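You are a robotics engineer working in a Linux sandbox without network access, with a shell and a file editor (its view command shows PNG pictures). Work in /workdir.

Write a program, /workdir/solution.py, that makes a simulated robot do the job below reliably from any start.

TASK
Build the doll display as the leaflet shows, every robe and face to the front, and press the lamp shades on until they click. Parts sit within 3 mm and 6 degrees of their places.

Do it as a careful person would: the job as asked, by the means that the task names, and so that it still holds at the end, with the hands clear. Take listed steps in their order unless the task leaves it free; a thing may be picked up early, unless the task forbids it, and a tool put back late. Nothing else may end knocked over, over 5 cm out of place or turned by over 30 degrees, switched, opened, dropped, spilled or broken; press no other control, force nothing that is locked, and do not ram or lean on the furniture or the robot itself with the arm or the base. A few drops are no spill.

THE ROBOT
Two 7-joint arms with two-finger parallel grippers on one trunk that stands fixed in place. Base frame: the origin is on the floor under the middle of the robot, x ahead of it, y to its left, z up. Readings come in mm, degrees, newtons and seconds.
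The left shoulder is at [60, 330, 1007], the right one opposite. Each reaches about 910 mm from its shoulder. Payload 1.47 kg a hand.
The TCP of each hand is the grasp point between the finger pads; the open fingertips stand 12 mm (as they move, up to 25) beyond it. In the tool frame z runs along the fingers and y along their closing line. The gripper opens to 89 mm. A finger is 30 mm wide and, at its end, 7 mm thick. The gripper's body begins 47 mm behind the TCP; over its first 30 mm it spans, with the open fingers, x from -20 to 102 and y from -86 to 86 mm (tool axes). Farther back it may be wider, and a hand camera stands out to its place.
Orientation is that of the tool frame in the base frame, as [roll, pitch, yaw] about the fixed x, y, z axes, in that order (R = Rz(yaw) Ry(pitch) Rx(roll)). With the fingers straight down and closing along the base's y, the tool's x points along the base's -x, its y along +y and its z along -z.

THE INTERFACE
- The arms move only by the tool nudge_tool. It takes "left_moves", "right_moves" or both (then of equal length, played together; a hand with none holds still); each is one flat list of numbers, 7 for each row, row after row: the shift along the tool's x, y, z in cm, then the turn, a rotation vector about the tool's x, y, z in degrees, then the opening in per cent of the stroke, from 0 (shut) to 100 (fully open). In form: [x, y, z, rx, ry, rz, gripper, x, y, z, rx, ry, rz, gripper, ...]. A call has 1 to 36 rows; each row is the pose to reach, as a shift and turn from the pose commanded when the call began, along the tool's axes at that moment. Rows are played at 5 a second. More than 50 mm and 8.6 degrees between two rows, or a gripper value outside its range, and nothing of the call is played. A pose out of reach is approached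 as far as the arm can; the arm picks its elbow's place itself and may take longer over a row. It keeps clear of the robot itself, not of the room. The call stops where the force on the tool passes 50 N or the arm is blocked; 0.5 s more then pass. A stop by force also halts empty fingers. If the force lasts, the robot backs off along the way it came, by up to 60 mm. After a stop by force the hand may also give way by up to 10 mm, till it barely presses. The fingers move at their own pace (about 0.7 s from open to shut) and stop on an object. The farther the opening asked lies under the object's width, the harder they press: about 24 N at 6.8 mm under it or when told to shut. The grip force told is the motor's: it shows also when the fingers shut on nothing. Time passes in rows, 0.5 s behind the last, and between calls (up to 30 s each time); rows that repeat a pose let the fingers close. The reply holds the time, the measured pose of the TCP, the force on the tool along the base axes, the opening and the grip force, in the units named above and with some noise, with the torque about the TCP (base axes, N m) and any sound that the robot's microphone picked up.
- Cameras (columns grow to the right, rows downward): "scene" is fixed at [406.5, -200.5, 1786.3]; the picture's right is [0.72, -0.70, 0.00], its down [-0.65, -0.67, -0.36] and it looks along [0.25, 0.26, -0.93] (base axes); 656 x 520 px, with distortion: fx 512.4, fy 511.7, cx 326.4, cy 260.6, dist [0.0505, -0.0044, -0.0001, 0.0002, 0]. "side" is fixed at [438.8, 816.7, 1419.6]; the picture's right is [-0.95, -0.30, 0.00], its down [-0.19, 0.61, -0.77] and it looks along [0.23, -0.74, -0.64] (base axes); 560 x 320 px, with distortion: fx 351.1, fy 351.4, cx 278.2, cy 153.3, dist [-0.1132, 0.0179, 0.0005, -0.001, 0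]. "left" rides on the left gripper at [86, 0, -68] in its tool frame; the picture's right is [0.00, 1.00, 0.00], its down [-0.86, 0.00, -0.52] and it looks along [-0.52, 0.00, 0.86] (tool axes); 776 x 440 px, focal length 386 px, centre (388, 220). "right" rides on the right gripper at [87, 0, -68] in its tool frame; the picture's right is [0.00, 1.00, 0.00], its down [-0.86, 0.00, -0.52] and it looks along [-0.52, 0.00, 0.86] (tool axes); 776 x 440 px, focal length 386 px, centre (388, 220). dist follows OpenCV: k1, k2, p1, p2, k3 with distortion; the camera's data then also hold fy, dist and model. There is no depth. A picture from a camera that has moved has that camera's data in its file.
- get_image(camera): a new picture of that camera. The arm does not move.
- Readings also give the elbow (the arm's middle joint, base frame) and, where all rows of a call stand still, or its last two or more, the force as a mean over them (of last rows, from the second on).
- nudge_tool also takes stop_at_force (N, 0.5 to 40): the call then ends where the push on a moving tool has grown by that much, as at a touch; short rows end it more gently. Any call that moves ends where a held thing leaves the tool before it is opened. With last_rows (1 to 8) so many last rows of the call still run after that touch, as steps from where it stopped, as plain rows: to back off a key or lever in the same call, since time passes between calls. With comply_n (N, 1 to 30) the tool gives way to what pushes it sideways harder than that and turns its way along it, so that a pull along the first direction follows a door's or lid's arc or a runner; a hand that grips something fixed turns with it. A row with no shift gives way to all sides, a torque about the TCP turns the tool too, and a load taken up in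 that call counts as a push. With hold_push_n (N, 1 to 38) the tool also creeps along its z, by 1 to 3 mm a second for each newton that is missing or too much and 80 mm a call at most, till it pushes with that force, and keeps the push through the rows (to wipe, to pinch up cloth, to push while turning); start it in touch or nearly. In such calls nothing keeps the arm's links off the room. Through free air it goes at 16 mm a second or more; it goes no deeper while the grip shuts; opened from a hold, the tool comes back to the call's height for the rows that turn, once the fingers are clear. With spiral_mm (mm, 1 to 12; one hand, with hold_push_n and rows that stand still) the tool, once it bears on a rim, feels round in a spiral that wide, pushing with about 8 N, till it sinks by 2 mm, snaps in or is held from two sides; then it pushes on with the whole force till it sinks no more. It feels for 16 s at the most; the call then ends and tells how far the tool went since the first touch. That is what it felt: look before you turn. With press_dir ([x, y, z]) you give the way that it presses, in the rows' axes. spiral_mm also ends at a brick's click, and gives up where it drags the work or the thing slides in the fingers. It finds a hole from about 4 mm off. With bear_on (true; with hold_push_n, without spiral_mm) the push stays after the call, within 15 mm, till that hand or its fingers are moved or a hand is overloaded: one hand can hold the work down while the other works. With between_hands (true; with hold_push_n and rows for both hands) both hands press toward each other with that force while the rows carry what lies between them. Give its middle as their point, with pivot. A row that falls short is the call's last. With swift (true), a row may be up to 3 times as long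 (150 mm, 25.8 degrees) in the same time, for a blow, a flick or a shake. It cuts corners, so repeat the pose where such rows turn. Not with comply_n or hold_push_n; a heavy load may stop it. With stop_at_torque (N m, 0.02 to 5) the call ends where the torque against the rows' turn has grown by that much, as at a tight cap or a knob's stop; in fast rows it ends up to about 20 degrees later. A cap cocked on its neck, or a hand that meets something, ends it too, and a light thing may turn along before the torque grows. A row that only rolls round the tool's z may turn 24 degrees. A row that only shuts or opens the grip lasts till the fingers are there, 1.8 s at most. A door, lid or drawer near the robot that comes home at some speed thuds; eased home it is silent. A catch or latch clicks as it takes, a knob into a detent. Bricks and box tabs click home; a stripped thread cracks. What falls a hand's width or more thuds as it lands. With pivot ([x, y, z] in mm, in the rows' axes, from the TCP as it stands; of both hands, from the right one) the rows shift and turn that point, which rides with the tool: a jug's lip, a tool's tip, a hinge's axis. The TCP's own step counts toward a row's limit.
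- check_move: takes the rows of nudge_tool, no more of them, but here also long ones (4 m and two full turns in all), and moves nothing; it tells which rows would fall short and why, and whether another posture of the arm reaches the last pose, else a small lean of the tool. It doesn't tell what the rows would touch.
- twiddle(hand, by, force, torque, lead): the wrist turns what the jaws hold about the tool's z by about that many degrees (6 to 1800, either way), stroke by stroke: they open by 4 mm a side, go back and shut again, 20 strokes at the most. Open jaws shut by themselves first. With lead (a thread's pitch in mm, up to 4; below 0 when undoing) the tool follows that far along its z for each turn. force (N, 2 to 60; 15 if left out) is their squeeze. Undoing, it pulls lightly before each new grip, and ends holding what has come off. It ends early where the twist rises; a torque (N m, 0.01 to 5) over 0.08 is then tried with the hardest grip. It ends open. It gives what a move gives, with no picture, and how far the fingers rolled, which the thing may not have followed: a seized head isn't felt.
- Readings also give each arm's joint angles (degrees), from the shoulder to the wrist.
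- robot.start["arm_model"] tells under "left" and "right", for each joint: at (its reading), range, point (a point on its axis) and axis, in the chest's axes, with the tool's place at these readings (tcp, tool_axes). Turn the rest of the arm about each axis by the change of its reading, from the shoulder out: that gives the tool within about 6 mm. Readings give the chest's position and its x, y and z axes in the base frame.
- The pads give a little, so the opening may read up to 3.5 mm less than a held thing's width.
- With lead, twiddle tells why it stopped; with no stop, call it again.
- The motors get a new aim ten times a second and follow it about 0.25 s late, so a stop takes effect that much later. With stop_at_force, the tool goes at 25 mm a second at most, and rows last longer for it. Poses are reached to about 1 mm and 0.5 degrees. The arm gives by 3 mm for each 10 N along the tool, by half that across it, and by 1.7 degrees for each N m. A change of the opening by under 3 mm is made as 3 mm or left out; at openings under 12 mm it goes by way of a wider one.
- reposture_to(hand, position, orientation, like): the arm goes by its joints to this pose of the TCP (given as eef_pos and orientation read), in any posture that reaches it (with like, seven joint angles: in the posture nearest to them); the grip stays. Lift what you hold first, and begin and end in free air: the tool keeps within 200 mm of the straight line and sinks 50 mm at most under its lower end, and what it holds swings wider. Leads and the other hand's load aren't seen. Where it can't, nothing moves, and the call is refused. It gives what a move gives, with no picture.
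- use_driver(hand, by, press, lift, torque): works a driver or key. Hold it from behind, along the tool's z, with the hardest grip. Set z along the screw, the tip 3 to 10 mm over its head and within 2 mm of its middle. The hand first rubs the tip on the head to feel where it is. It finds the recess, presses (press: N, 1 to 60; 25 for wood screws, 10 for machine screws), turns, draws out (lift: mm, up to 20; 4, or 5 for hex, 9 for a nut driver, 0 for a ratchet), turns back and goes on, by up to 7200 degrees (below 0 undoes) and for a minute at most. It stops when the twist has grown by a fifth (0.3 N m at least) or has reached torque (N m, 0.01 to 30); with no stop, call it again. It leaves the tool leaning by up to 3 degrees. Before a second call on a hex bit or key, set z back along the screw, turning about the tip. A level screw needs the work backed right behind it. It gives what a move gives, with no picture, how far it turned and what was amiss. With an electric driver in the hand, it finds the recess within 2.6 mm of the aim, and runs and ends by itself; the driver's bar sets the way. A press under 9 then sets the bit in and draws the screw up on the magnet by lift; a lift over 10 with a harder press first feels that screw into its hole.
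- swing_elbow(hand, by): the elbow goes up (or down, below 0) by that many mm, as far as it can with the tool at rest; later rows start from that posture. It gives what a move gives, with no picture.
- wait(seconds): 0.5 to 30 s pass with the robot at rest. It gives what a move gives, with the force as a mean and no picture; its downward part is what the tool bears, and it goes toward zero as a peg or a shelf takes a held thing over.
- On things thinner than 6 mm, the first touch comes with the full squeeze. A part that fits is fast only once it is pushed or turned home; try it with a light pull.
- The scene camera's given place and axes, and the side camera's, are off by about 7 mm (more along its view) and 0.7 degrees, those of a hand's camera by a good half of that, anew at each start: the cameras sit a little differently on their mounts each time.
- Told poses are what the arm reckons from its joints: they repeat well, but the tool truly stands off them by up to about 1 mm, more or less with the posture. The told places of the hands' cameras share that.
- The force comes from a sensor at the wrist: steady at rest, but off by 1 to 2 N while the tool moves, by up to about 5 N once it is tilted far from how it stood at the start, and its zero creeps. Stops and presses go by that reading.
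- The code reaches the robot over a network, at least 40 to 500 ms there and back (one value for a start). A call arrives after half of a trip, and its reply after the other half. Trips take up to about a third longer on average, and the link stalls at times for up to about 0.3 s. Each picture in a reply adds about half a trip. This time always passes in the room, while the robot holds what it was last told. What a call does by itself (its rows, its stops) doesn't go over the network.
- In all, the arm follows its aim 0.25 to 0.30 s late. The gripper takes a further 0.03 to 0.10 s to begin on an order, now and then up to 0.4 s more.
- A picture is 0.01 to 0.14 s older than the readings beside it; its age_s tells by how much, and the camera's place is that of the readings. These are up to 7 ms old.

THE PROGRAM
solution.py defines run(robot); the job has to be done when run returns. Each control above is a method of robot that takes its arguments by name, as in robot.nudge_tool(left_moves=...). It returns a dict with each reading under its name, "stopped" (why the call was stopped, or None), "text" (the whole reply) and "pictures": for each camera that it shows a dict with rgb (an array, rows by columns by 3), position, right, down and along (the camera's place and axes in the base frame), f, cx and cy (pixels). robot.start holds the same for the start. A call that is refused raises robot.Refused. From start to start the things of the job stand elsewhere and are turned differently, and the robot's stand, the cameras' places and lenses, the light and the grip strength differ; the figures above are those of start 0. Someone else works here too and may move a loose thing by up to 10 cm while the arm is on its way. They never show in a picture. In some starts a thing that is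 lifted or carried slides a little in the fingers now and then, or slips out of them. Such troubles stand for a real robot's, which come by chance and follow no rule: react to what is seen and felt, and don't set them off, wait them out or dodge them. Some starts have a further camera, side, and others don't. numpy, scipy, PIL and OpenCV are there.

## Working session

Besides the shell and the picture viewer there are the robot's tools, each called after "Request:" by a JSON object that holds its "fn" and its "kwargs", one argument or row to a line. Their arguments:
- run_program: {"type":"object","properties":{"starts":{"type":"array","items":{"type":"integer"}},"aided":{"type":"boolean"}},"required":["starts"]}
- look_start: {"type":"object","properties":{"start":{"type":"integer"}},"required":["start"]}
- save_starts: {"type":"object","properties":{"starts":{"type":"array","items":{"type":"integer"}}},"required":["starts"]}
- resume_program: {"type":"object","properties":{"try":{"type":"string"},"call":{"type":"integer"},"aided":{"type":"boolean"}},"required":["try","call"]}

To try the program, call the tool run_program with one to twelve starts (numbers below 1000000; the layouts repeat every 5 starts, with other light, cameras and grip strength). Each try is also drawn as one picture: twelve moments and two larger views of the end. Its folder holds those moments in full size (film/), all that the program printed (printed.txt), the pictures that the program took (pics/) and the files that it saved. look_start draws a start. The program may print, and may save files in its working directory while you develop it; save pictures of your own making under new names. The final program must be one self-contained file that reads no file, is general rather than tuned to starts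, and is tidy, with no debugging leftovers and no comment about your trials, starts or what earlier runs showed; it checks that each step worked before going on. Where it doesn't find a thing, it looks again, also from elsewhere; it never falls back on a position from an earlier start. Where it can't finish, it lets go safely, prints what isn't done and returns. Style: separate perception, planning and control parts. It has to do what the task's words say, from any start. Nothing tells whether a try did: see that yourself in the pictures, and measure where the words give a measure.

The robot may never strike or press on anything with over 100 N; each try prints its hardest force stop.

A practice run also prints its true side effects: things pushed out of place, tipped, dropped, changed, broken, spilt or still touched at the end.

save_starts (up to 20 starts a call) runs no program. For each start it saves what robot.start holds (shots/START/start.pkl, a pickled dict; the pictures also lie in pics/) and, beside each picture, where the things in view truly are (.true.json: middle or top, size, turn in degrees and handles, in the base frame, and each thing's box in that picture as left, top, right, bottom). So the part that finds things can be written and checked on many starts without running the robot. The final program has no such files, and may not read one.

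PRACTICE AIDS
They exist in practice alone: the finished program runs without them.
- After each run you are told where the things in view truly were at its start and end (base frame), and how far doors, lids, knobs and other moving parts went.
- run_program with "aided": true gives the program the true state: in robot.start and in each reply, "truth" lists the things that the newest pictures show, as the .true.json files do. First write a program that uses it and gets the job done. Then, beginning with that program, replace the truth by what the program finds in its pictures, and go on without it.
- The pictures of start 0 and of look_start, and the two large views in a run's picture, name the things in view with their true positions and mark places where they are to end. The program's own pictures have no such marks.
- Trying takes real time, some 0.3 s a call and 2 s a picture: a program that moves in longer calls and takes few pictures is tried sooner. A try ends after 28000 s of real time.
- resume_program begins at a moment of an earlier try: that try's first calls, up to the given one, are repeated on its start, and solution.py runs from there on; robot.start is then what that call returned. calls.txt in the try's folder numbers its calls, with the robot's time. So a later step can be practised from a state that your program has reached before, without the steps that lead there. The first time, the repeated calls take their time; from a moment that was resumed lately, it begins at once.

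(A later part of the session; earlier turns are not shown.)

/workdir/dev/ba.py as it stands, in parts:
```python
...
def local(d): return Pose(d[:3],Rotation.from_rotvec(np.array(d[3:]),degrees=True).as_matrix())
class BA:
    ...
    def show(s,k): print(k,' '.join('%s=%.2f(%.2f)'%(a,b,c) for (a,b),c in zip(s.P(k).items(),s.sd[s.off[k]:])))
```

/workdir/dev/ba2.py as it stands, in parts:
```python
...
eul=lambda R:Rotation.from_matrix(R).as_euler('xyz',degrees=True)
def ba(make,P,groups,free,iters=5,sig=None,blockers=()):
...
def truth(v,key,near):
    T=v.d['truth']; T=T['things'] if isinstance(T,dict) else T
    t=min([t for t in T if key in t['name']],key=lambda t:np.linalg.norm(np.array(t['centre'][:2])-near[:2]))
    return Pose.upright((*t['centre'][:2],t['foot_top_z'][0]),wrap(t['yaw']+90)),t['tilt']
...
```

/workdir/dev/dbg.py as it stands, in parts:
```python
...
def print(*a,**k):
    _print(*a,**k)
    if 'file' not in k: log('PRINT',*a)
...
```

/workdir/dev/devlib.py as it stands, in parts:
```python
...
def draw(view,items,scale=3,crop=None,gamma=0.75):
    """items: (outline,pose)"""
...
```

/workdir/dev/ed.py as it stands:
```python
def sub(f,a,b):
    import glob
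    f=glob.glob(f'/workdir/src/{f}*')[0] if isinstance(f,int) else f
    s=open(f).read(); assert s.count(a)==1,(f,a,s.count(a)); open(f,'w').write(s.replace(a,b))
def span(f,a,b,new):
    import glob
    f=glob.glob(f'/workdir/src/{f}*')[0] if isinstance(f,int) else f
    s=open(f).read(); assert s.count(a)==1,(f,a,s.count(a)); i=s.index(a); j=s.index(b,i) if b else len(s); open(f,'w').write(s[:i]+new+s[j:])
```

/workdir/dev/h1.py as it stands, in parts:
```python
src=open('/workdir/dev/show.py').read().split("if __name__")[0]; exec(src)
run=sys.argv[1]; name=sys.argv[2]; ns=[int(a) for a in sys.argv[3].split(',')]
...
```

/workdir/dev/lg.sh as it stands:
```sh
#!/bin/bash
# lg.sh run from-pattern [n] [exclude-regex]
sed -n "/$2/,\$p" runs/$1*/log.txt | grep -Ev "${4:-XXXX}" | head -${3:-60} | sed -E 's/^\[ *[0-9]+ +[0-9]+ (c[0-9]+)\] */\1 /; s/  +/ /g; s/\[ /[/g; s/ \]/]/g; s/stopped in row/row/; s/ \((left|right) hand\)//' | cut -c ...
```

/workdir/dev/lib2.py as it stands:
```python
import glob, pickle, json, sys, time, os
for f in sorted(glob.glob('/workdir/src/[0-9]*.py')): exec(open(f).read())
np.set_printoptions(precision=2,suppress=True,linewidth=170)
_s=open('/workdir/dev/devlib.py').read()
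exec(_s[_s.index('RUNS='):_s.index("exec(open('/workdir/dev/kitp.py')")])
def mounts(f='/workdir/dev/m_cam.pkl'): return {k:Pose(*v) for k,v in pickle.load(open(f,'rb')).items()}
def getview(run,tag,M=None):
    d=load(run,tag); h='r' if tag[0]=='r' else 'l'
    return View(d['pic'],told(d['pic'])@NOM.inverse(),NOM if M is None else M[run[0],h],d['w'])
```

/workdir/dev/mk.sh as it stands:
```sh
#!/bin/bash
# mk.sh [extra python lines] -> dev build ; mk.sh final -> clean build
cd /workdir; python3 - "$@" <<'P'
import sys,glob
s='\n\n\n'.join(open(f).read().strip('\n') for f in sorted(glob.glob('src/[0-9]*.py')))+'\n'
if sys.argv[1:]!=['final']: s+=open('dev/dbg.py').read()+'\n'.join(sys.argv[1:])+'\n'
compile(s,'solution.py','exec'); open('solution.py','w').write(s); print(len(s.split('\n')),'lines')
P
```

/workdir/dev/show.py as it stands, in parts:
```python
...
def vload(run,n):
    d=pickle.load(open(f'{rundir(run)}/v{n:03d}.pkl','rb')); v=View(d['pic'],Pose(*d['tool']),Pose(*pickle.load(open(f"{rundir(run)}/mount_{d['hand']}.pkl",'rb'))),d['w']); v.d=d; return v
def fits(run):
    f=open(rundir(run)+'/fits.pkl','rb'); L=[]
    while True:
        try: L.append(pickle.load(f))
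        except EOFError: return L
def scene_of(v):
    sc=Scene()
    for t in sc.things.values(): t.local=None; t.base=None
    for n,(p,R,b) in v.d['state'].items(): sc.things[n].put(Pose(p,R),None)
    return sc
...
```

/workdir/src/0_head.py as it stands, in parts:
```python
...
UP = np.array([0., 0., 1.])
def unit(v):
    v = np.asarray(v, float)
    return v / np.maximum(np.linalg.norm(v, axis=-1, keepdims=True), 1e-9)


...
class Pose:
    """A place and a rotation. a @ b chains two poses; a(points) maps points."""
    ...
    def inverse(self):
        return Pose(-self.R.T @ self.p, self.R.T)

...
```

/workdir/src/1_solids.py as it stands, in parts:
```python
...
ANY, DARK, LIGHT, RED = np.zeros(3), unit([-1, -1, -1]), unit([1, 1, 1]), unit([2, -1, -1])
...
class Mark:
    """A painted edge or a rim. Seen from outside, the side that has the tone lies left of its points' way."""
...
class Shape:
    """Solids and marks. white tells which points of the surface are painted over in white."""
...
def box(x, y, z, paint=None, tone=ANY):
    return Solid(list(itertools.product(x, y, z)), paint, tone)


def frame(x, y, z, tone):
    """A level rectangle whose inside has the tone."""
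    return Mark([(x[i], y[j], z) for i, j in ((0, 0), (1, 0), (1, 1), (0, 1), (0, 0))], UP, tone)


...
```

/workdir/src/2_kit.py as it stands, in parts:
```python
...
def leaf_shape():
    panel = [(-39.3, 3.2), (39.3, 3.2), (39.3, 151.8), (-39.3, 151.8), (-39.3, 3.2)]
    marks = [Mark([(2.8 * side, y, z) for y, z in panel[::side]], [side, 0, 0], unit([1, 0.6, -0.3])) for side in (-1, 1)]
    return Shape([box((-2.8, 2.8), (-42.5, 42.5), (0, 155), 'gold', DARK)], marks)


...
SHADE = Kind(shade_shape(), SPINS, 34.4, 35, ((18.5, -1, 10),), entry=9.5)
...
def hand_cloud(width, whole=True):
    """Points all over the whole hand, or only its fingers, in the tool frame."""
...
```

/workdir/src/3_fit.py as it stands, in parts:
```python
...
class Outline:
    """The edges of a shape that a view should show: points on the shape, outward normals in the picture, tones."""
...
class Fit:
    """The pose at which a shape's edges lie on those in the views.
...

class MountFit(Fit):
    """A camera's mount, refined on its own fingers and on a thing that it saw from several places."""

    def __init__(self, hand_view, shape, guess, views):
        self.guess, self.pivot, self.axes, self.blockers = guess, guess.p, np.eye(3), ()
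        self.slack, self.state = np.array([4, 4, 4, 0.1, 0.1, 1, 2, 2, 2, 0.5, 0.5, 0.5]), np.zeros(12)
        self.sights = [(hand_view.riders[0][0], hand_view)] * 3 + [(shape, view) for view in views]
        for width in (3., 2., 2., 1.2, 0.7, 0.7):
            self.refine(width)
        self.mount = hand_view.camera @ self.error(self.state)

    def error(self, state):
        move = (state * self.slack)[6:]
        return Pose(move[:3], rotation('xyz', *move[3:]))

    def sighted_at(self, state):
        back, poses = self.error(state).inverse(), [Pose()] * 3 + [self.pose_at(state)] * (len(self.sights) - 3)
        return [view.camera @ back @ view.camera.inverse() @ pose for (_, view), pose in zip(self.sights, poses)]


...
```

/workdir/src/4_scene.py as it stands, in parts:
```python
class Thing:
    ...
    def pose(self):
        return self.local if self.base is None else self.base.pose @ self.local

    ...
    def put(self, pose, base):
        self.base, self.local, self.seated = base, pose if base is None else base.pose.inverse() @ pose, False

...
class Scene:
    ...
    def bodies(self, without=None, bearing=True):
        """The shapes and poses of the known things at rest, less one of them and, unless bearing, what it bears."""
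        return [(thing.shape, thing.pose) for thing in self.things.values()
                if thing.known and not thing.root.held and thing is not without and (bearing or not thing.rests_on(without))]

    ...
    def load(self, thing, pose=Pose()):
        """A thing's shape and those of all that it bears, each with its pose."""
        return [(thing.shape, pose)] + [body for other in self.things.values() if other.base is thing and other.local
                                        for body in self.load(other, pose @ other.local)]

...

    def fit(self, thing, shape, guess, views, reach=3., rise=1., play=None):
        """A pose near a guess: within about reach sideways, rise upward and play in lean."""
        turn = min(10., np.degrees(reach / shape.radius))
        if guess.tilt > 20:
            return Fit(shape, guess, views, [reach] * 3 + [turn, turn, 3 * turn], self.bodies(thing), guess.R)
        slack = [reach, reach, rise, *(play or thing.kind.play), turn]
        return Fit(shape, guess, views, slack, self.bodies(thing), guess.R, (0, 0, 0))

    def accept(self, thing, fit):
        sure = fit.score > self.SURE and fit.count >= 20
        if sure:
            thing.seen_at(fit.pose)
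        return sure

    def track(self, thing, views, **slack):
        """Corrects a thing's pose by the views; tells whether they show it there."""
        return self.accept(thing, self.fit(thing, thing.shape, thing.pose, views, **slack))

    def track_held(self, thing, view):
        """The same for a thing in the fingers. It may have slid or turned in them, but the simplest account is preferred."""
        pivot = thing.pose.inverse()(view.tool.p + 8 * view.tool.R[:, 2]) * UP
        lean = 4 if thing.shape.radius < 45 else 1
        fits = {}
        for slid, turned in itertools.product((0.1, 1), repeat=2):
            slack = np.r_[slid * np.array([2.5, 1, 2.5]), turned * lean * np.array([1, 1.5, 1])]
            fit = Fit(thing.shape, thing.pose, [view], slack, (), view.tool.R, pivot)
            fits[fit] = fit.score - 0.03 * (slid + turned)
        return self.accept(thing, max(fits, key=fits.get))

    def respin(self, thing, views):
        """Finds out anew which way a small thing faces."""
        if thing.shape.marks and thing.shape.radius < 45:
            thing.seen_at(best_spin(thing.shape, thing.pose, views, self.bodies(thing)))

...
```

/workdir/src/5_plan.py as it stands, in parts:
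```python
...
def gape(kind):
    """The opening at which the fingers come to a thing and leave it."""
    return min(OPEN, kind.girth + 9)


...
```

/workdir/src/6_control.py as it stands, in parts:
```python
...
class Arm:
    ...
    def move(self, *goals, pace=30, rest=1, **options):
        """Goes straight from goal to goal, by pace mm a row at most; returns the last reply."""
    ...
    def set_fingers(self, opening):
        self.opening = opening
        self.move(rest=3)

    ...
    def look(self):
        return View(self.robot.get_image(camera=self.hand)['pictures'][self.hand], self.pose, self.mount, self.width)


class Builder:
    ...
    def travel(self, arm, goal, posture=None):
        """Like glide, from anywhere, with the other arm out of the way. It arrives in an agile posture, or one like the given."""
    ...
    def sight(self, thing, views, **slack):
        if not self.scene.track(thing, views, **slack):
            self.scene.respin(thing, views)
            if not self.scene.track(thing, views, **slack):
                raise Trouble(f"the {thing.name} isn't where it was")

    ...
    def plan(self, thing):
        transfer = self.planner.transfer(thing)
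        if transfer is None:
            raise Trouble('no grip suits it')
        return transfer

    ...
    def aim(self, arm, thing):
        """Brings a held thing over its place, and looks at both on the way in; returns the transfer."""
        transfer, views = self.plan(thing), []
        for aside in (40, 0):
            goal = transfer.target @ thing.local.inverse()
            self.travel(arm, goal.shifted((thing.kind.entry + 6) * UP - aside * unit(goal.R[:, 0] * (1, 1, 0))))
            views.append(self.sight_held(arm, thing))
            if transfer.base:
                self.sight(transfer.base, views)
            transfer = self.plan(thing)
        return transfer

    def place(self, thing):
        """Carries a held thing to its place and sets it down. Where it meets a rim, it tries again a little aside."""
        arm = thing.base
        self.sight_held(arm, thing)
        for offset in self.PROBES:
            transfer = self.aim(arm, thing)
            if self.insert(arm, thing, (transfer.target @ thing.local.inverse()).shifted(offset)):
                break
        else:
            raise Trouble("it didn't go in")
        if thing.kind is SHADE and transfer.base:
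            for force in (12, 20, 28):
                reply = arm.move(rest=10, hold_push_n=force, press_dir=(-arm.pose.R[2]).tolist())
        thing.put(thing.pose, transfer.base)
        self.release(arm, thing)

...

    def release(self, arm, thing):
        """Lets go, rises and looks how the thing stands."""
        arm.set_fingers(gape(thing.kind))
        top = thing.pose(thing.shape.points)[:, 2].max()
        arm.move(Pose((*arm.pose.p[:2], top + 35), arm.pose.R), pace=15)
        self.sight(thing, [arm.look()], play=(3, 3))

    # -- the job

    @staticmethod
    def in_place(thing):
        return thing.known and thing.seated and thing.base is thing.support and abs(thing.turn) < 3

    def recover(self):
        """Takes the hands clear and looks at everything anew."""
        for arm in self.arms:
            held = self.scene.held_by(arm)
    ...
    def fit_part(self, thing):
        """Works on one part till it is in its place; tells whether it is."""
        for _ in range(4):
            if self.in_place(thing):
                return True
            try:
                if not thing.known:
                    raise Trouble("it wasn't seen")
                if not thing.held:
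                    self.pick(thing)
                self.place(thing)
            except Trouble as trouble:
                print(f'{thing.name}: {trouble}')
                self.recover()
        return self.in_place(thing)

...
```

View /tmp/a.png

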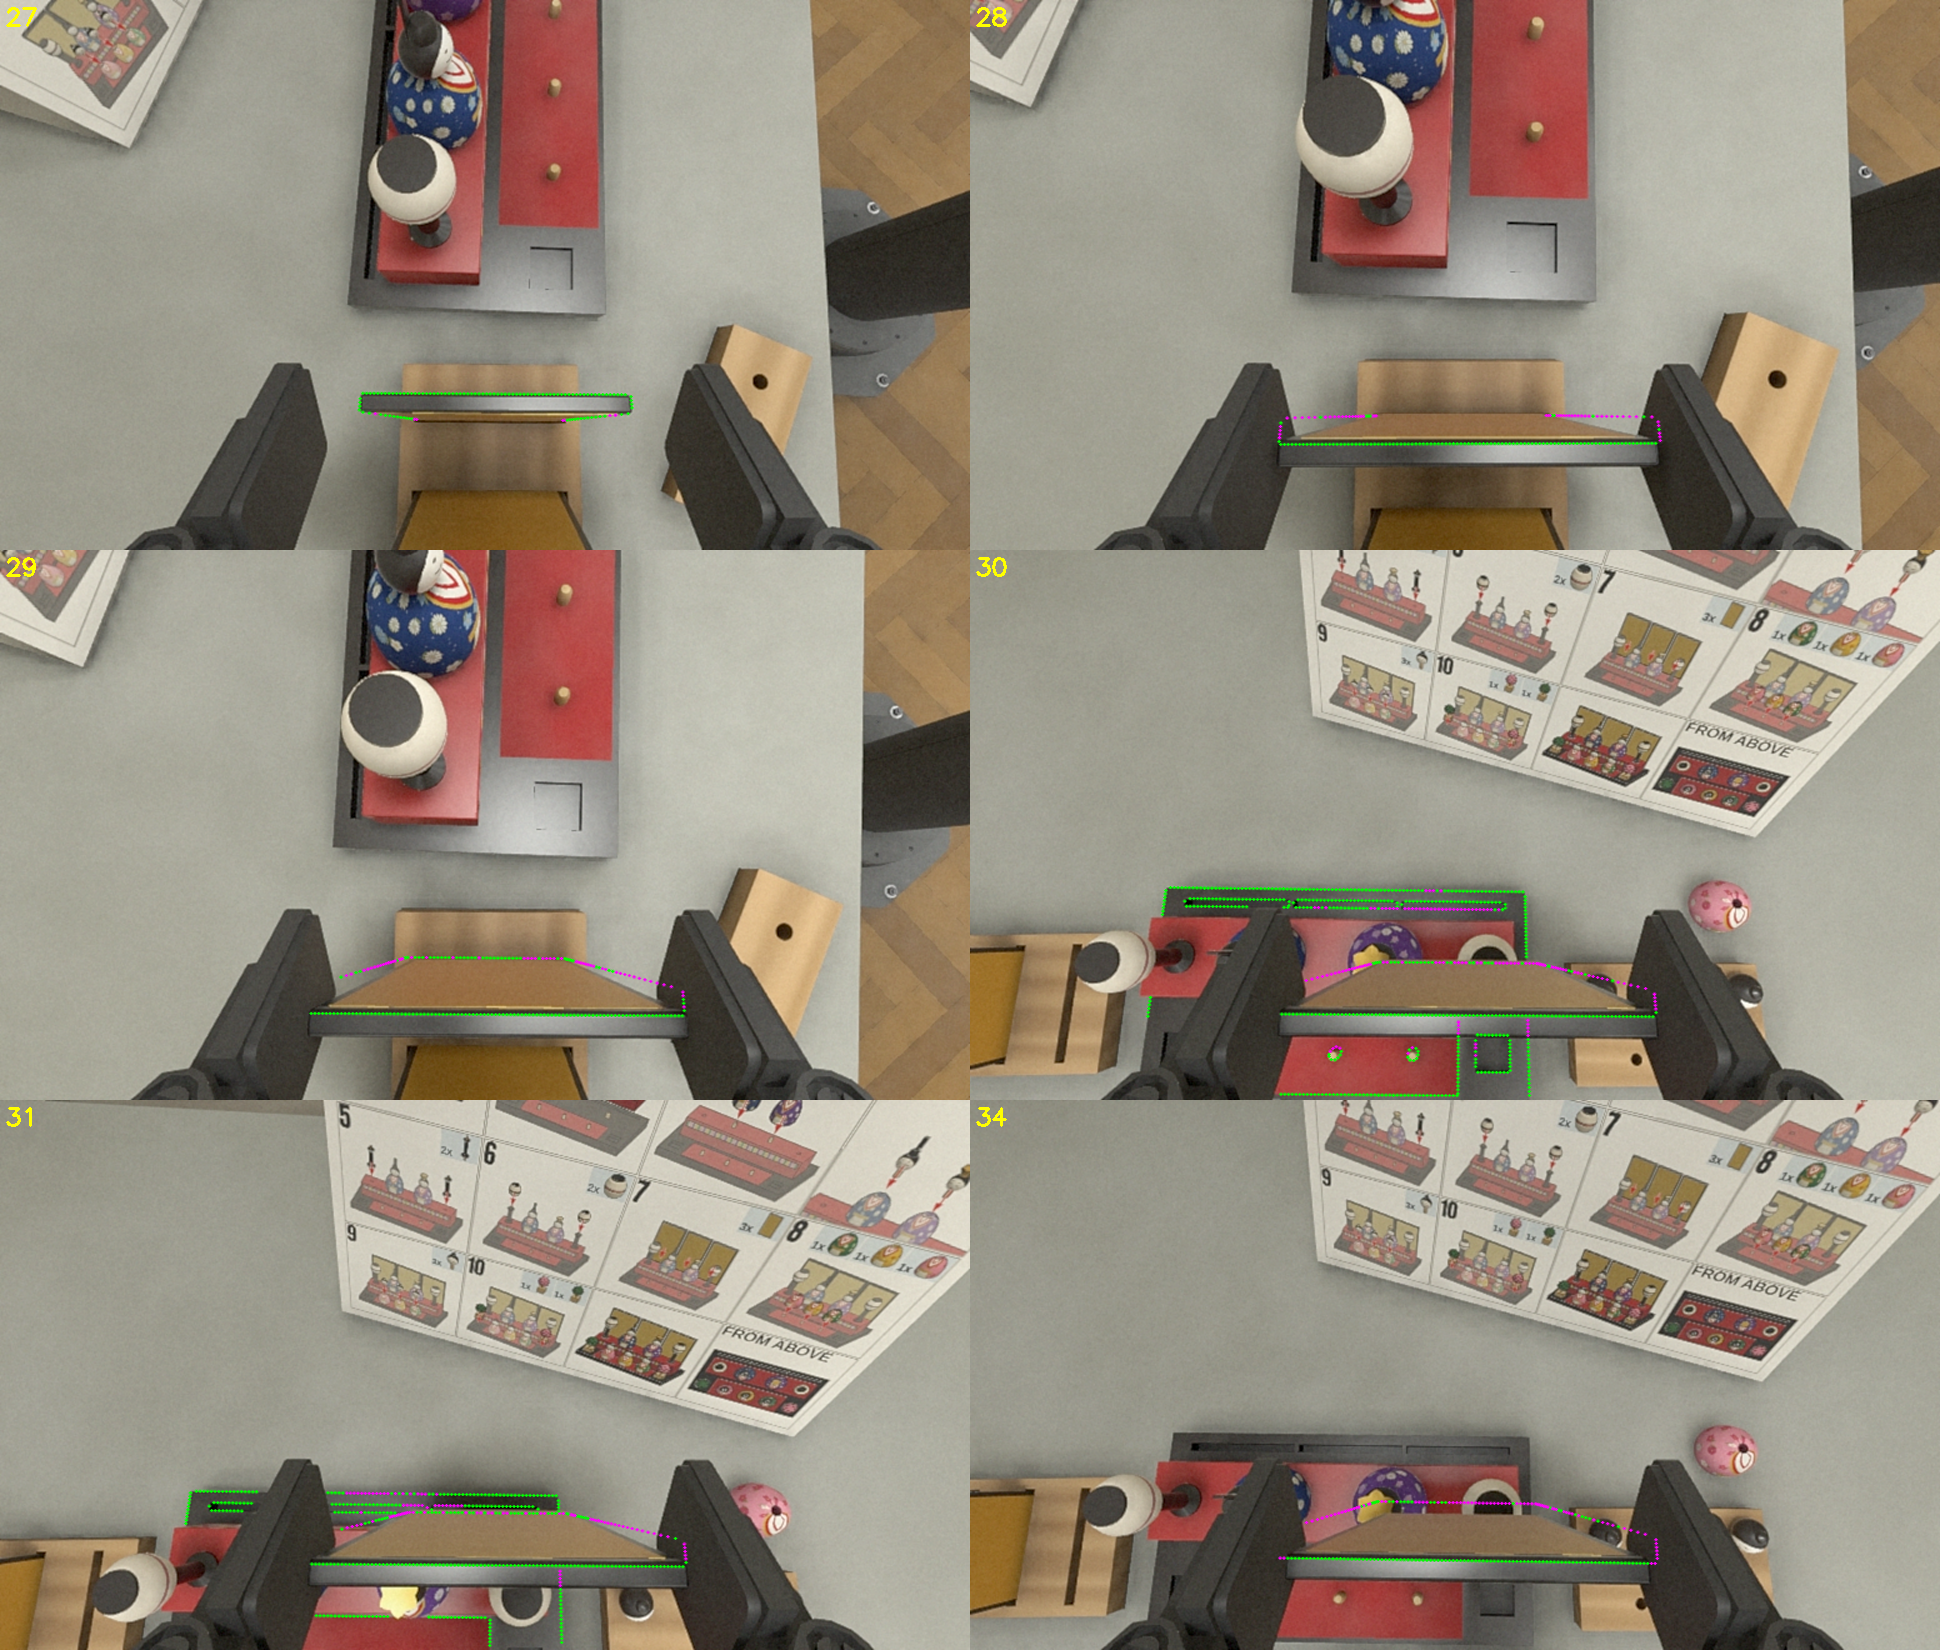

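```bash
cd /workdir && cat > dev/b8.py <<'E'
exec(open('/workdir/dev/ba2.py').read())
def make(P):
    t,w,h=P['t'],P['w'],P['h']
    panel = [(-P['pw'], P['p0']), (P['pw'], P['p0']), (P['pw'], P['p1']), (-P['pw'], P['p1']), (-P['pw'], P['p0'])]
    marks = [Mark([(t * side, y, z) for y, z in panel[::side]], [side, 0, 0], unit([1, 0.6, -0.3])) for side in (-1, 1)]
    return Shape([box((-t, t), (-w, w), (0, h), 'gold')], marks+[frame((-t,t),(-w,w),h,ANY)])
P=dict(t=2.8,w=42.7,h=155,pw=39.3,p0=3.2,p1=151.8)
F=fits('019'); G=[]
p,R=[(p,R) for nm,ns,p,R,s in F if ns==[27]][0]; P0=Pose(p,R); v28=vload('019',28); loc=v28.tool.inverse()@P0
for n in range(27,33):
    v=vload('019',n); sc=scene_of(v); held=n>28
    G.append(dict(views=[v],pose=v.tool@loc if held else P0,slack=[.7,.7,.5,.3,.5,.3],pivot=(0,0,148),n=n,blockers=[] if held else [(sc.things['rack'].shape,sc.things['rack'].pose)]))
P=ba(make,P,G,['t','w'],3)
for g in G: print(g['n'],'%.2f'%g['fit'].score,g['fit'].pose((0,0,77.5)).round(1),eul(g['fit'].pose.R).round(1),truth(g['views'][0],'leaf',g['fit'].pose((0,0,77)))[0].p)
ims=[draw(g['views'][0],[(Outline(make(P),g['fit'].pose,g['views'][0],g['blockers']),g['fit'].pose)],2.6)[760:1080,560:1500] for g in G]
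cv2.imwrite('/tmp/a.png',np.vstack([np.hstack(ims[i:i+2]) for i in (0,2,4)]))
E
OMP_NUM_THREADS=1 python3 dev/b8.py; python3 - <<'E'
import json,glob
for s in range(5):
    T=json.load(open(glob.glob(f'/workdir/shots/{s}/pics/*scene.true.json')[0])); T=T['things'] if isinstance(T,dict) else T
    print(s,[(t['tilt'],t['size']) for t in T if 'leaf' in t['name']],[t['centre'][:2] for t in T if 'dais' in t['name']])
E
```

```text
score 0.69 {'t': 2.82, 'w': 42.21}
27 1.00 [709.4 253.1 823.2] [ 0.2 -6.5 94.3] [710. 253. 746.]
28 0.75 [709.3 252.9 822. ] [-0.  -7.  94.8] [710. 253. 746.]
29 0.65 [709.6 246.5 843.2] [ 0.1 -8.6 94.3] [709. 249. 765.]
30 0.66 [761.5 -42.8 976.1] [   0.9   -0.5 -177. ] [759. -43. 897.]
31 0.64 [801.6 -39.4 975.4] [   0.6    0.4 -177. ] [799. -40. 897.]
32 0.42 [762.  -41.2 976.4] [   0.4   -0.4 -176.3] [759. -43. 893.]
0 [(3, [86.0, 6.0, 155.0]), (3, [86.0, 6.0, 155.0]), (3, [86.0, 6.0, 155.0])] [[715.0, 64.0]]
1 [(3, [86.0, 6.0, 155.0]), (3, [86.0, 6.0, 155.0]), (3, [86.0, 6.0, 155.0])] [[729.0, 48.0]]
2 [(3, [86.0, 6.0, 155.0]), (3, [86.0, 6.0, 155.0]), (3, [86.0, 6.0, 155.0])] [[735.0, 65.0]]
3 [(3, [86.0, 6.0, 155.0]), (3, [86.0, 6.0, 155.0]), (3, [86.0, 6.0, 155.0])] [[726.0, 59.0]]
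4 [(3, [86.0, 6.0, 155.0]), (3, [86.0, 6.0, 155.0]), (3, [86.0, 6.0, 155.0])] [[732.0, 63.0]]
```

View /tmp/a.png

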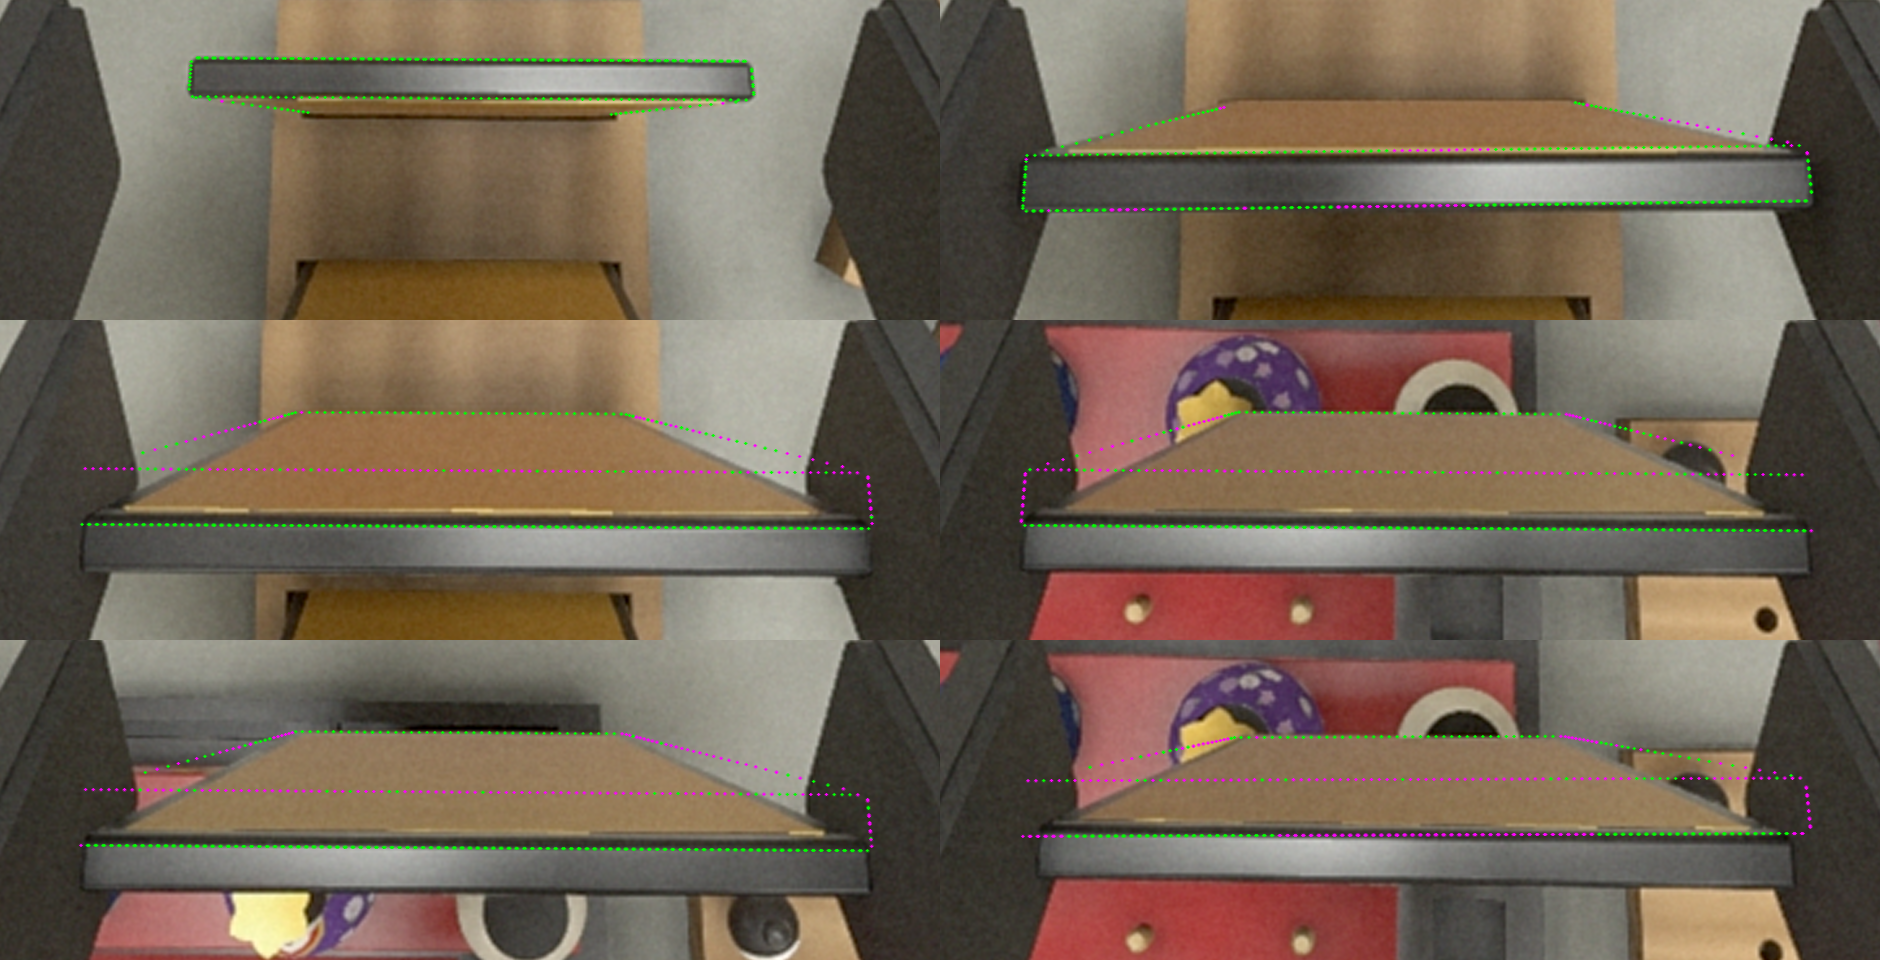

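```bash
cd /workdir && python3 - <<'E'
exec(open('dev/ed.py').read())
sub(2,"return Shape([box((-2.8, 2.8), (-42.5, 42.5), (0, 155), 'gold', DARK)], marks)","return Shape([box((-2.85, 2.85), (-42.5, 42.5), (0, 155), 'gold')], marks + [frame((-2.7, 2.7), (-42.4, 42.4), 155, ANY)])")
sub(3,'''class MountFit(Fit):''','''def simplest_fit(shape, guess, views, slack, *details):
    """Like Fit, but a thing is taken to have shifted or turned much only where that explains the views better."""
    fits = {}
    for shifted, turned in itertools.product((0.12, 1), repeat=2):
        fit = Fit(shape, guess, views, np.repeat([shifted, turned], 3) * slack, *details)
        fits[fit] = fit.score - 0.025 * (shifted + turned)
    return max(fits, key=fits.get)


class MountFit(Fit):''')
span(4,'    def fit(self, thing','    def accept(','''    def fit(self, thing, shape, guess, views, reach=3., rise=1., play=None, method=Fit):
        """A pose near a guess: within about reach sideways, rise upward and play in lean."""
        turn = min(10., np.degrees(reach / shape.radius))
        if guess.tilt > 20:
            return method(shape, guess, views, [reach] * 3 + [turn, turn, 3 * turn], self.bodies(thing), guess.R)
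        slack = [reach, reach, rise, *(play or thing.kind.play), turn]
        return method(shape, guess, views, slack, self.bodies(thing), guess.R, (0, 0, 0))

''')
sub(4,"thing.pose, views, **slack))","thing.pose, views, method=simplest_fit, **slack))")
span(4,'    def track_held(','    def respin(','''    def track_held(self, thing, view):
        """The same for a thing in the fingers."""
        pivot = thing.pose.inverse()(view.tool.p + 8 * view.tool.R[:, 2]) * UP
        lean = 4 if thing.shape.radius < 45 else 1
        slack = [3, 1, 3, lean, 1.5 * lean, lean]
        return self.accept(thing, simplest_fit(thing.shape, thing.pose, [view], slack, (), view.tool.R, pivot))

''')
span(6,'        if thing.kind is SHADE and transfer.base:','        thing.put(thing.pose, transfer.base)','')
sub(6,'''            goal = transfer.target @ thing.local.inverse()
            self.travel(arm, goal.shifted((thing.kind.entry + 6) * UP - aside * unit(goal.R[:, 0] * (1, 1, 0))))
''','''            goal = (transfer.target @ thing.local.inverse()).shifted((thing.kind.entry + 6) * UP)
            self.travel(arm, goal.shifted(-aside * unit(goal.R[:, 0] * (1, 1, 0))))
            if not aside:
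                arm.move(goal, pace=5, stop_at_force=3)
''')
sub(6,'''    # -- the job
''','''    def press(self, thing):
        """Pushes a part home from above with the shut fingers; tells whether a snap was heard."""
        transfer = self.plan(thing)
        arm, tips = transfer.arm, hand_cloud(0, False)
        turned = Pose(R=(thing.pose @ transfer.grip).R)
        tip = tips[turned(tips)[:, 2].argmin()] * (1, 0, 1)
        arm.opening = gape(thing.kind)
        self.travel(arm, turned.shifted(thing.pose((thing.shape.height + 20) * UP) - turned(tip)), transfer.posture)
        self.sight(thing, [arm.look()], play=(3, 3))
        arm.set_fingers(0)
        ahead = unit(turned.R[:, 0] * (1, 1, 0))
        touch = turned.shifted(thing.pose(thing.shape.height * UP) - turned(tip))
        for force in (20, 26, 32):
            arm.move(touch.shifted(5 * UP), pace=10)
            arm.move(touch.shifted(-5 * UP), pace=1.2, stop_at_force=2)
            heard = arm.move(arm.pose.shifted(-12 * UP - 4 * ahead), pace=0.6, stop_at_force=force)['text']
            if 'snap' in heard:
                break
        arm.move(touch.shifted(20 * UP), pace=5)
        self.release(arm, thing)
        return 'snap' in heard

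    # -- the job
''')
sub(6,'''                self.place(thing)
''','''                self.place(thing)
                if thing.kind is SHADE:
                    self.press(thing)
''')
E
dev/mk.sh "ONLY=['shade','left leaf','right leaf']" "RESUME=('019',291)"; ls runs/019*/state*
```

```text
1653 lines
runs/019_start1/state_c230.pkl
runs/019_start1/state_c265.pkl
runs/019_start1/state_c291.pkl
runs/019_start1/state_c320.pkl
runs/019_start1/state_c345.pkl
```

Request:
{"fn": "resume_program", "kwargs": {
  "try": "019_start1",
  "call": 291,
  "aided": true
}}

```text
start 1: the program ran to its end; ended at 696 s after 180 calls; force stops 0; side effects: none; picture: runs/020_start1/film.png
truly, at the start (base frame, mm): black dais middle [729.0, 48.0, 755.0], turned -88.0 degrees; red step middle [563.0, 41.0, 765.0], turned -97.0 degrees; gold screen leaf middle [702.0, 354.0, 823.0], turned 4.0 degrees; gold screen leaf middle [705.0, 309.0, 823.0], turned 4.0 degrees; gold screen leaf middle [709.0, 256.0, 823.0], turned 4.0 degrees; blue doll body middle [822.0, -155.0, 763.0], turned -72.0 degrees; tall-hatted doll head middle [694.0, -243.0, 779.0], turned -94.0 degrees; purple doll body middle [614.0, -245.0, 763.0], turned -119.0 degrees; crowned doll head middle [691.0, -187.0, 773.0], turned -76.0 degrees; pink doll body middle [814.0, -265.0, 760.0], turned -77.0 degrees; bare doll head middle [748.0, -268.0, 771.0], turned -103.0 degrees; yellow doll body middle [558.0, -162.0, 760.0], turned -117.0 degrees; bare doll head middle [741.0, -156.0, 771.0], turned -67.0 degrees; green doll body middle [624.0, -327.0, 760.0], turned -97.0 degrees; bare doll head middle [745.0, -212.0, 771.0], turned -85.0 degrees; black lamp stem middle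 [568.0, 281.0, 785.0], turned -109.0 degrees
truly, at the end (base frame, mm): black dais middle [729.0, 48.0, 755.0], turned -87.0 degrees; red step middle [755.0, 50.0, 785.0], turned -87.0 degrees; gold screen leaf middle [793.0, 141.0, 823.0], turned 92.0 degrees; gold screen leaf middle [705.0, 310.0, 823.0], turned 4.0 degrees; gold screen leaf middle [801.0, -38.0, 823.0], turned 93.0 degrees; blue doll body middle [754.0, 91.0, 823.0], turned -87.0 degrees; tall-hatted doll head middle [754.0, 92.0, 863.0], turned -88.0 degrees; purple doll body middle [757.0, 7.0, 823.0], turned -87.0 degrees; crowned doll head middle [757.0, 7.0, 856.0], turned -88.0 degrees; pink doll body middle [814.0, -265.0, 760.0], turned -77.0 degrees; bare doll head middle [748.0, -268.0, 771.0], turned -103.0 degrees; yellow doll body middle [558.0, -162.0, 760.0], turned -117.0 degrees; bare doll head middle [741.0, -156.0, 771.0], turned -67.0 degrees; green doll body middle [624.0, -327.0, 760.0], turned -97.0 degrees; bare doll head middle [745.0, -212.0, 771.0], turned -85.0 degrees; black lamp stem middle [750.0, 159.0, 823.0], turned -143.0 degrees
```

```bash
cd /workdir && sed -i "s/| cut -c1-/| sed -E 's\/; the commanded pose now lies.*got\/\/; s\/stop_at_force\/saf\/' | cut -c1-/" dev/lg.sh && W=190 dev/lg.sh 020 "===== left shade" 75 "look|fingers|find|shade held|stem \[" 
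```

```text
c292 ===== left shade
c299 fit left shade [1] OK 0.90/149 d [0.3 0. 0.] [0. 0. 0.1] at [762. -362.8 740.] [0. 0. 91.2] 
c302 fit left shade [2] OK 0.88/204 d [-0.1 0.2 0.] [-0. 0. 0.] at [761.9 -362.6 740.] [-0. 0. 91.2] 
c309 fit left stem [4] OK 1.00/53 d [0.2 -0.5 -0.] [0. 0. -0.] at [750.3 158.9 787.] [0. 0. 2.6] TRUE d[-0.3 0.1] foot 787 yaw -53 tilt 0
c313 fit left stem [4, 5] OK 1.00/53 d [0. -0. -0.] [0. 0. -0.] at [750.3 158.9 787.] [0. 0. 2.6] TRUE d[-0.3 0.1] foot 787 yaw -53 tilt 0
c313 insert left shade goal [744.9 155.9 881.3]
c316 nudge r 18 {'saf': 7} [745.1 156.5 883.] F [0. -0.3 1.2] w34.4 row 18: FORCE
c316 inserted, tool-goal [0.2 0.6 1.7] F [0. -0.3 1.2]
c319 fit left shade [6] OK 0.96/162 d [0.1 -0.1 0.] [0.2 0. -0.1] at [750.9 159.5 851.8] [-0.4 0. 119.8] 
c319 PLACED left shade seated True turn 0.0
c326 fit left shade [7] OK 0.99/143 d [-0.8 0.3 1.7] [0. 0.1 0.] at [750.1 159.9 851.7] [0. 0.1 2.8] 
c329 nudge l 10 {'saf': 2} [743.8 159.2 913.9] F [1. 1.4 0.9] w0.0 row 6: FORCE
c330 nudge l 23 {'saf': 20} [742.1 159.1 913.4] F [1.6 1.5 11.8] w0.0 
c332 nudge l 7 {'saf': 2} [742.8 159.1 914.] F [1.1 1.5 1.6] w0.0 row 4: FORCE
c333 nudge l 23 {'saf': 26} [741.8 158.7 913.] F [1.6 1.4 13.6] w0.0 
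c335 nudge l 7 {'saf': 2} [743.1 159.3 914.] F [1.2 1.2 1.9] w0.0 row 4: FORCE
c336 nudge l 23 {'saf': 32} [741.7 158.5 913.3] F [1.7 1.4 13.7] w0.0 
c340 fit left shade [8] OK 1.00/156 d [-0.2 -0.2 2.1] [0.1 0. 0.] at [749.9 159.7 852.1] [0.1 0. 2.8] 
c340 PLACED left shade seated True turn 0.0
c340 ===== right shade
c347 fit right shade [9] OK 0.98/162 d [0.2 0.2 0.] [0. 0. 0.] at [820.2 -376.5 740.] [0. 0. 66.3] 
c350 fit right shade [10] OK 0.87/201 d [0.1 -0. 0.] [0. 0. 0.] at [820.3 -376.5 740.] [0. 0. 66.3] 
c357 fit right stem [12] OK 1.00/53 d [-0.4 -0.1 -0.] [-0. -0. -0.] at [760.3 -60.1 787.] [-0. -0. 2.6] 
c361 fit right stem [12, 13] OK 1.00/53 d [-0. -0. -0.] [-0. -0. -0.] at [760.2 -60.1 787.] [-0. -0. 2.6] 
c361 insert right shade goal [754.2 -60.2 881.6]
c364 nudge r 18 {'saf': 7} [754.8 -59.8 882.8] F [-0.4 -0.1 1.2] w34.4 row 18: FORCE
c364 inserted, tool-goal [0.6 0.4 1.2] F [-0.4 -0.1 1.2]
c367 fit right shade [14] OK 0.91/154 d [0.3 0.1 0.] [0.3 0.1 -0.] at [761.3 -59.6 851.3] [-0. -0.2 65.5] 
c367 PLACED right shade seated True turn 0.0
c373 fit right shade [15] OK 0.90/144 d [-0.6 -0.6 2.4] [-0.1 0. -0.] at [760.7 -60.1 852.4] [-0.1 0. 2.5] 
c376 nudge r 10 {'saf': 2} [754.1 -60.1 914.] F [0.1 0.2 0.9] w0.0 row 7: FORCE
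c377 nudge r 23 {'saf': 20} [752.4 -59.5 913.] F [0.4 -0.3 11.] w0.0 
c379 nudge r 7 {'saf': 2} [753. -60.4 913.9] F [0.2 0. 1.5] w0.0 row 4: FORCE
c380 nudge r 23 {'saf': 26} [752. -60.2 912.8] F [0.4 -0.2 12.4] w0.0 
c382 nudge r 7 {'saf': 2} [753.5 -60.4 913.7] F [-0.2 0.2 1.9] w0.0 row 4: FORCE
c383 nudge r 23 {'saf': 32} [752.3 -59.5 913.1] F [0.4 -0.3 12.5] w0.0 
c387 fit right shade [16] OK 0.88/150 d [-0.6 -0.2 2.5] [-0.2 0. 0.] at [760.2 -60.3 852.5] [-0.2 0. 2.5] 
c387 PLACED right shade seated True turn 0.0
c387 ===== right leaf
c387 plan right leaf left (-86,42) (3,45) dais [801.2 -38.3 748.] -177.2 grip [-1.7 0. 152.6] [180. -45. 180.]
c394 fit right leaf [17] OK 1.00/209 d [0.2 -1.7 -0.2] [-0. -2.4 -0.] at [709. 258.3 745.8] [0.2 -5.2 94.3] TRUE d[0.2 1.7] foot 746 yaw 94 tilt 6
c397 fit right leaf [18] OK 0.88/263 d [-0. 3.2 0.4] [0.1 -1.3 -0.1] at [708.9 261.5 746.4] [0.3 -6.5 94.2] TRUE d[0.1 0.2] foot 746 yaw 94 tilt 6
c401 fit right leaf held [19] OK 0.94/287 d [-1. 1.4 -8.9] [-0. 0. 0.1] at [708.5 260.4 757.4] [0.2 -6.5 94.3] TRUE d[0.5 -0.7] foot 766 yaw 94 tilt 6
c404 fit right leaf held [20] OK 0.95/288 d [0.1 0. -0.1] [-0. 0.1 -0.1] at [761.2 -39.9 896.3] [0. -0. -177.2] TRUE d[-0.2 0.9] foot 906 yaw -177 tilt 0
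c404 fit dais [20] OK 0.89/135 d [-0.8 0.5 -0.4] [-0. 0. -0.1] at [728.1 48.8 739.6] [-0. 0. 2.7] TRUE d[0.9 -0.8] foot 740 yaw 3 tilt 0
c408 fit right leaf held [21] OK 0.96/291 d [0.1 0.1 -0.1] [-0. 0. -0.] at [800.6 -38.1 766.] [0.1 0. -177.3] TRUE d[0.4 1.] foot 775 yaw -177 tilt 0
c408 fit dais [20, 21] OK 0.86/226 d [0.2 -0.2 -0.8] [-0. 0. -0.1] at [728.3 48.6 739.2] [-0. 0. 2.6] TRUE d[0.7 -0.6] foot 740 yaw 3 tilt 0
c408 insert right leaf goal [802.4 -37.5 910.2]
c411 nudge l 20 {'saf': 7} [802.7 -38. 903.1] F [1.7 0.1 -1.] w85.8 
c411 inserted, tool-goal [0.3 -0.5 -7.1] F [1.7 0.1 -1.]
c414 fit right leaf [22] OK 0.86/192 d [0.3 -0.1 -0.] [-0.3 -0.2 -0.3] at [800.7 -39. 740.9] [-0.2 -0.2 -177.6] TRUE d[-0. 1.3] foot 746 yaw -177 tilt 0
c414 PLACED right leaf seated False turn -0.2
c414 plan right leaf right (2,40) (3,40) dais [800.2 -38.2 748.] -177.4 grip [-2.5 0. 152.4] [180. -40. 180.]
c421 fit right leaf [23] OK 0.86/206 d [0.3 0.1 1.] [-0. 0.2 -0.4] at [801. -38.9 741.9] [-0.2 0. -178.] TRUE d[-0. 1.3] foot 746 yaw -177 tilt 0
c424 fit right leaf [24] OK 0.81/285 d [0.4 0.5 -0.1] [-0.3 0.2 0.4] at [801.4 -38.4 741.8] [-0.5 0.2 -177.7] TRUE d[-0.2 1.1] foot 746 yaw -177 tilt 0
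c428 fit right leaf held [25] OK 0.91/342 d [-0.3 -0.2 -0.2] [0.1 -0.2 0.] at [801.2 -39.2 761.3] [-0.4 0. -177.7] TRUE d[-0.2 -0.2] foot 766 yaw -177 tilt 0
c431 fit right leaf held [26] OK 0.85/382 d [-0.9 0.2 -5.3] [-0. 0.6 0.1] at [758.6 -39.5 891.6] [-0.3 0.3 -177.4] TRUE d[1.8 -0.1] foot 901 yaw -177 tilt 0
c431 fit dais [26] OK 0.94/152 d [0.6 -0.7 -1.] [-0. 0. 0.] at [728.9 47.9 739.] [-0. 0. 2.6] TRUE d[0.1 0.1] foot 740 yaw 3 tilt 0
c435 fit right leaf held [27] OK 0.78/362 d [0.3 0.1 -0.] [-0. 0.1 0.1] at [801. -38.8 765.1] [0. 0. -177.4] TRUE d[2. -0.2] foot 775 yaw -177 tilt 1
c435 fit dais [26, 27] OK 0.78/227 d [-0. -0. -1.3] [-0. 0. -0.] at [728.8 47.9 738.7] [-0. 0. 2.6] TRUE d[0.2 0.1] foot 740 yaw 3 tilt 0
c435 insert right leaf goal [805.9 -38.4 906.5]
c438 nudge r 20 {'saf': 7} [805.8 -38.1 900.9] F [-0.3 0.5 0.1] w85.8 
c438 inserted, tool-goal [-0.1 0.3 -5.6] F [-0.3 0.5 0.1]
c441 fit right leaf [28] OK 0.83/213 d [0.1 -0.7 2.3] [0.3 -0.2 -0.4] at [800.6 -39.1 744.7] [0.2 -0.3 -177.8] TRUE d[-0. 0.8] foot 746 yaw -177 tilt 0
c441 PLACED right leaf seated True turn -0.5
c441 ===== left leaf
c441 plan left leaf left (-86,38) (3,35) dais [792.4 140.7 748.] -177.4 grip [-4.1 0. 162.4] [180. -35. 180.]
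c448 fit left leaf [29] OK 0.74/170 d [-0.4 0. -0.] [-0. 0.1 -0.1] at [701.9 351. 746.] [-0. 3.2 94.3] TRUE d[0.4 -0.2] foot 746 yaw 94 tilt 4
c451 fit left leaf [30] OK 0.83/293 d [0.1 -0.3 -0.2] [0. -0. 0.] at [702. 350.7 745.8] [-0. 3.1 94.3] TRUE d[0.3 0.1] foot 746 yaw 94 tilt 4
c455 fit left leaf held [31] OK 0.76/285 d [-0.1 -0.8 0.1] [0. 0.2 0.] at [702.6 351.2 766.5] [-0.1 3.4 94.4] TRUE d[-0.1 0.3] foot 766 yaw 94 tilt 4
c458 fit left leaf held [32] OK 0.94/289 d [-0.1 -0. 0.2] [0. -0.1 -0.] at [752.9 138.6 906.] [-0.3 0.1 -177.4] TRUE d[0.2 -0.2] foot 905 yaw -177 tilt 0
c458 fit dais [32] OK 0.91/133 d [-0.1 0.3 -0.] [0. -0. -0.] at [728.5 48. 740.] [0. -0. 2.6] TRUE d[0.5 -0.] foot 740 yaw 3 tilt 0
c462 fit left leaf held [33] OK 0.82/257 d [0.1 -0.2 0.2] [0.1 0. 0.1] at [793.1 141. 766.] [0.2 0.2 -177.3] TRUE d[-0.8 -1.2] foot 765 yaw -177 tilt 0
c462 fit dais [32, 33] OK 0.73/170 d [-0. 0.3 -0.] [0. 0. -0.] at [728.5 48.3 740.] [0. 0. 2.5] TRUE d[0.5 -0.3] foot 740 yaw 3 tilt 0
c462 insert left leaf goal [796. 140.8 909.8]
```

```bash
cd /workdir && grep -n -A12 "^class Mark" src/1_solids.py; cat > dev/crop.py <<'E'
# crop.py run n,n,.. x0 y0 x1 y1 scale cols [name]
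__name__='x'; exec(open('/workdir/dev/show.py').read())
run=sys.argv[1]; F=fits(run); x0,y0,x1,y1=map(int,sys.argv[3:7]); z=float(sys.argv[7]); cols=int(sys.argv[8]); name=sys.argv[9] if len(sys.argv)>9 else ''; ims=[]
for n in map(int,sys.argv[2].split(',')):
    v=vload(run,n); sc=scene_of(v); it={}
    for nm,ns,p,R,s in F:
        if n in ns and name in nm and (nm not in it or ns[-1]==n): it[nm]=(Outline(sc.things[nm].shape,Pose(p,R),v,sc.bodies(sc.things[nm])),Pose(p,R))
    ims.append(draw(v,list(it.values()),z)[int(y0*z):int(y1*z),int(x0*z):int(x1*z)].copy()); cv2.putText(ims[-1],str(n),(5,25),0,.8,(0,255,255),2)
while len(ims)%cols: ims.append(0*ims[0])
cv2.imwrite('/tmp/a.png',np.vstack([np.hstack(ims[i:i+cols]) for i in range(0,len(ims),cols)]))
E
OMP_NUM_THREADS=1 python3 dev/crop.py 020 19,21,26,33 220 280 580 410 2.4 2 leaf
```

```text
42:class Mark:
43-    """A painted edge or a rim. Seen from outside, the side that has the tone lies left of its points' way."""
44-
45-    def __init__(self, points, normals, tone):
46-        self.points, self.tone = np.asarray(points, float), tone
47-        self.normals = np.broadcast_to(unit(normals), self.points.shape)
48-
49-
50-class Shape:
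51-    """Solids and marks. white tells which points of the surface are painted over in white."""
52-
53-    def __init__(self, solids, marks=(), white=None):
54-        self.solids, self.marks, self.white = list(solids), list(marks), white
```

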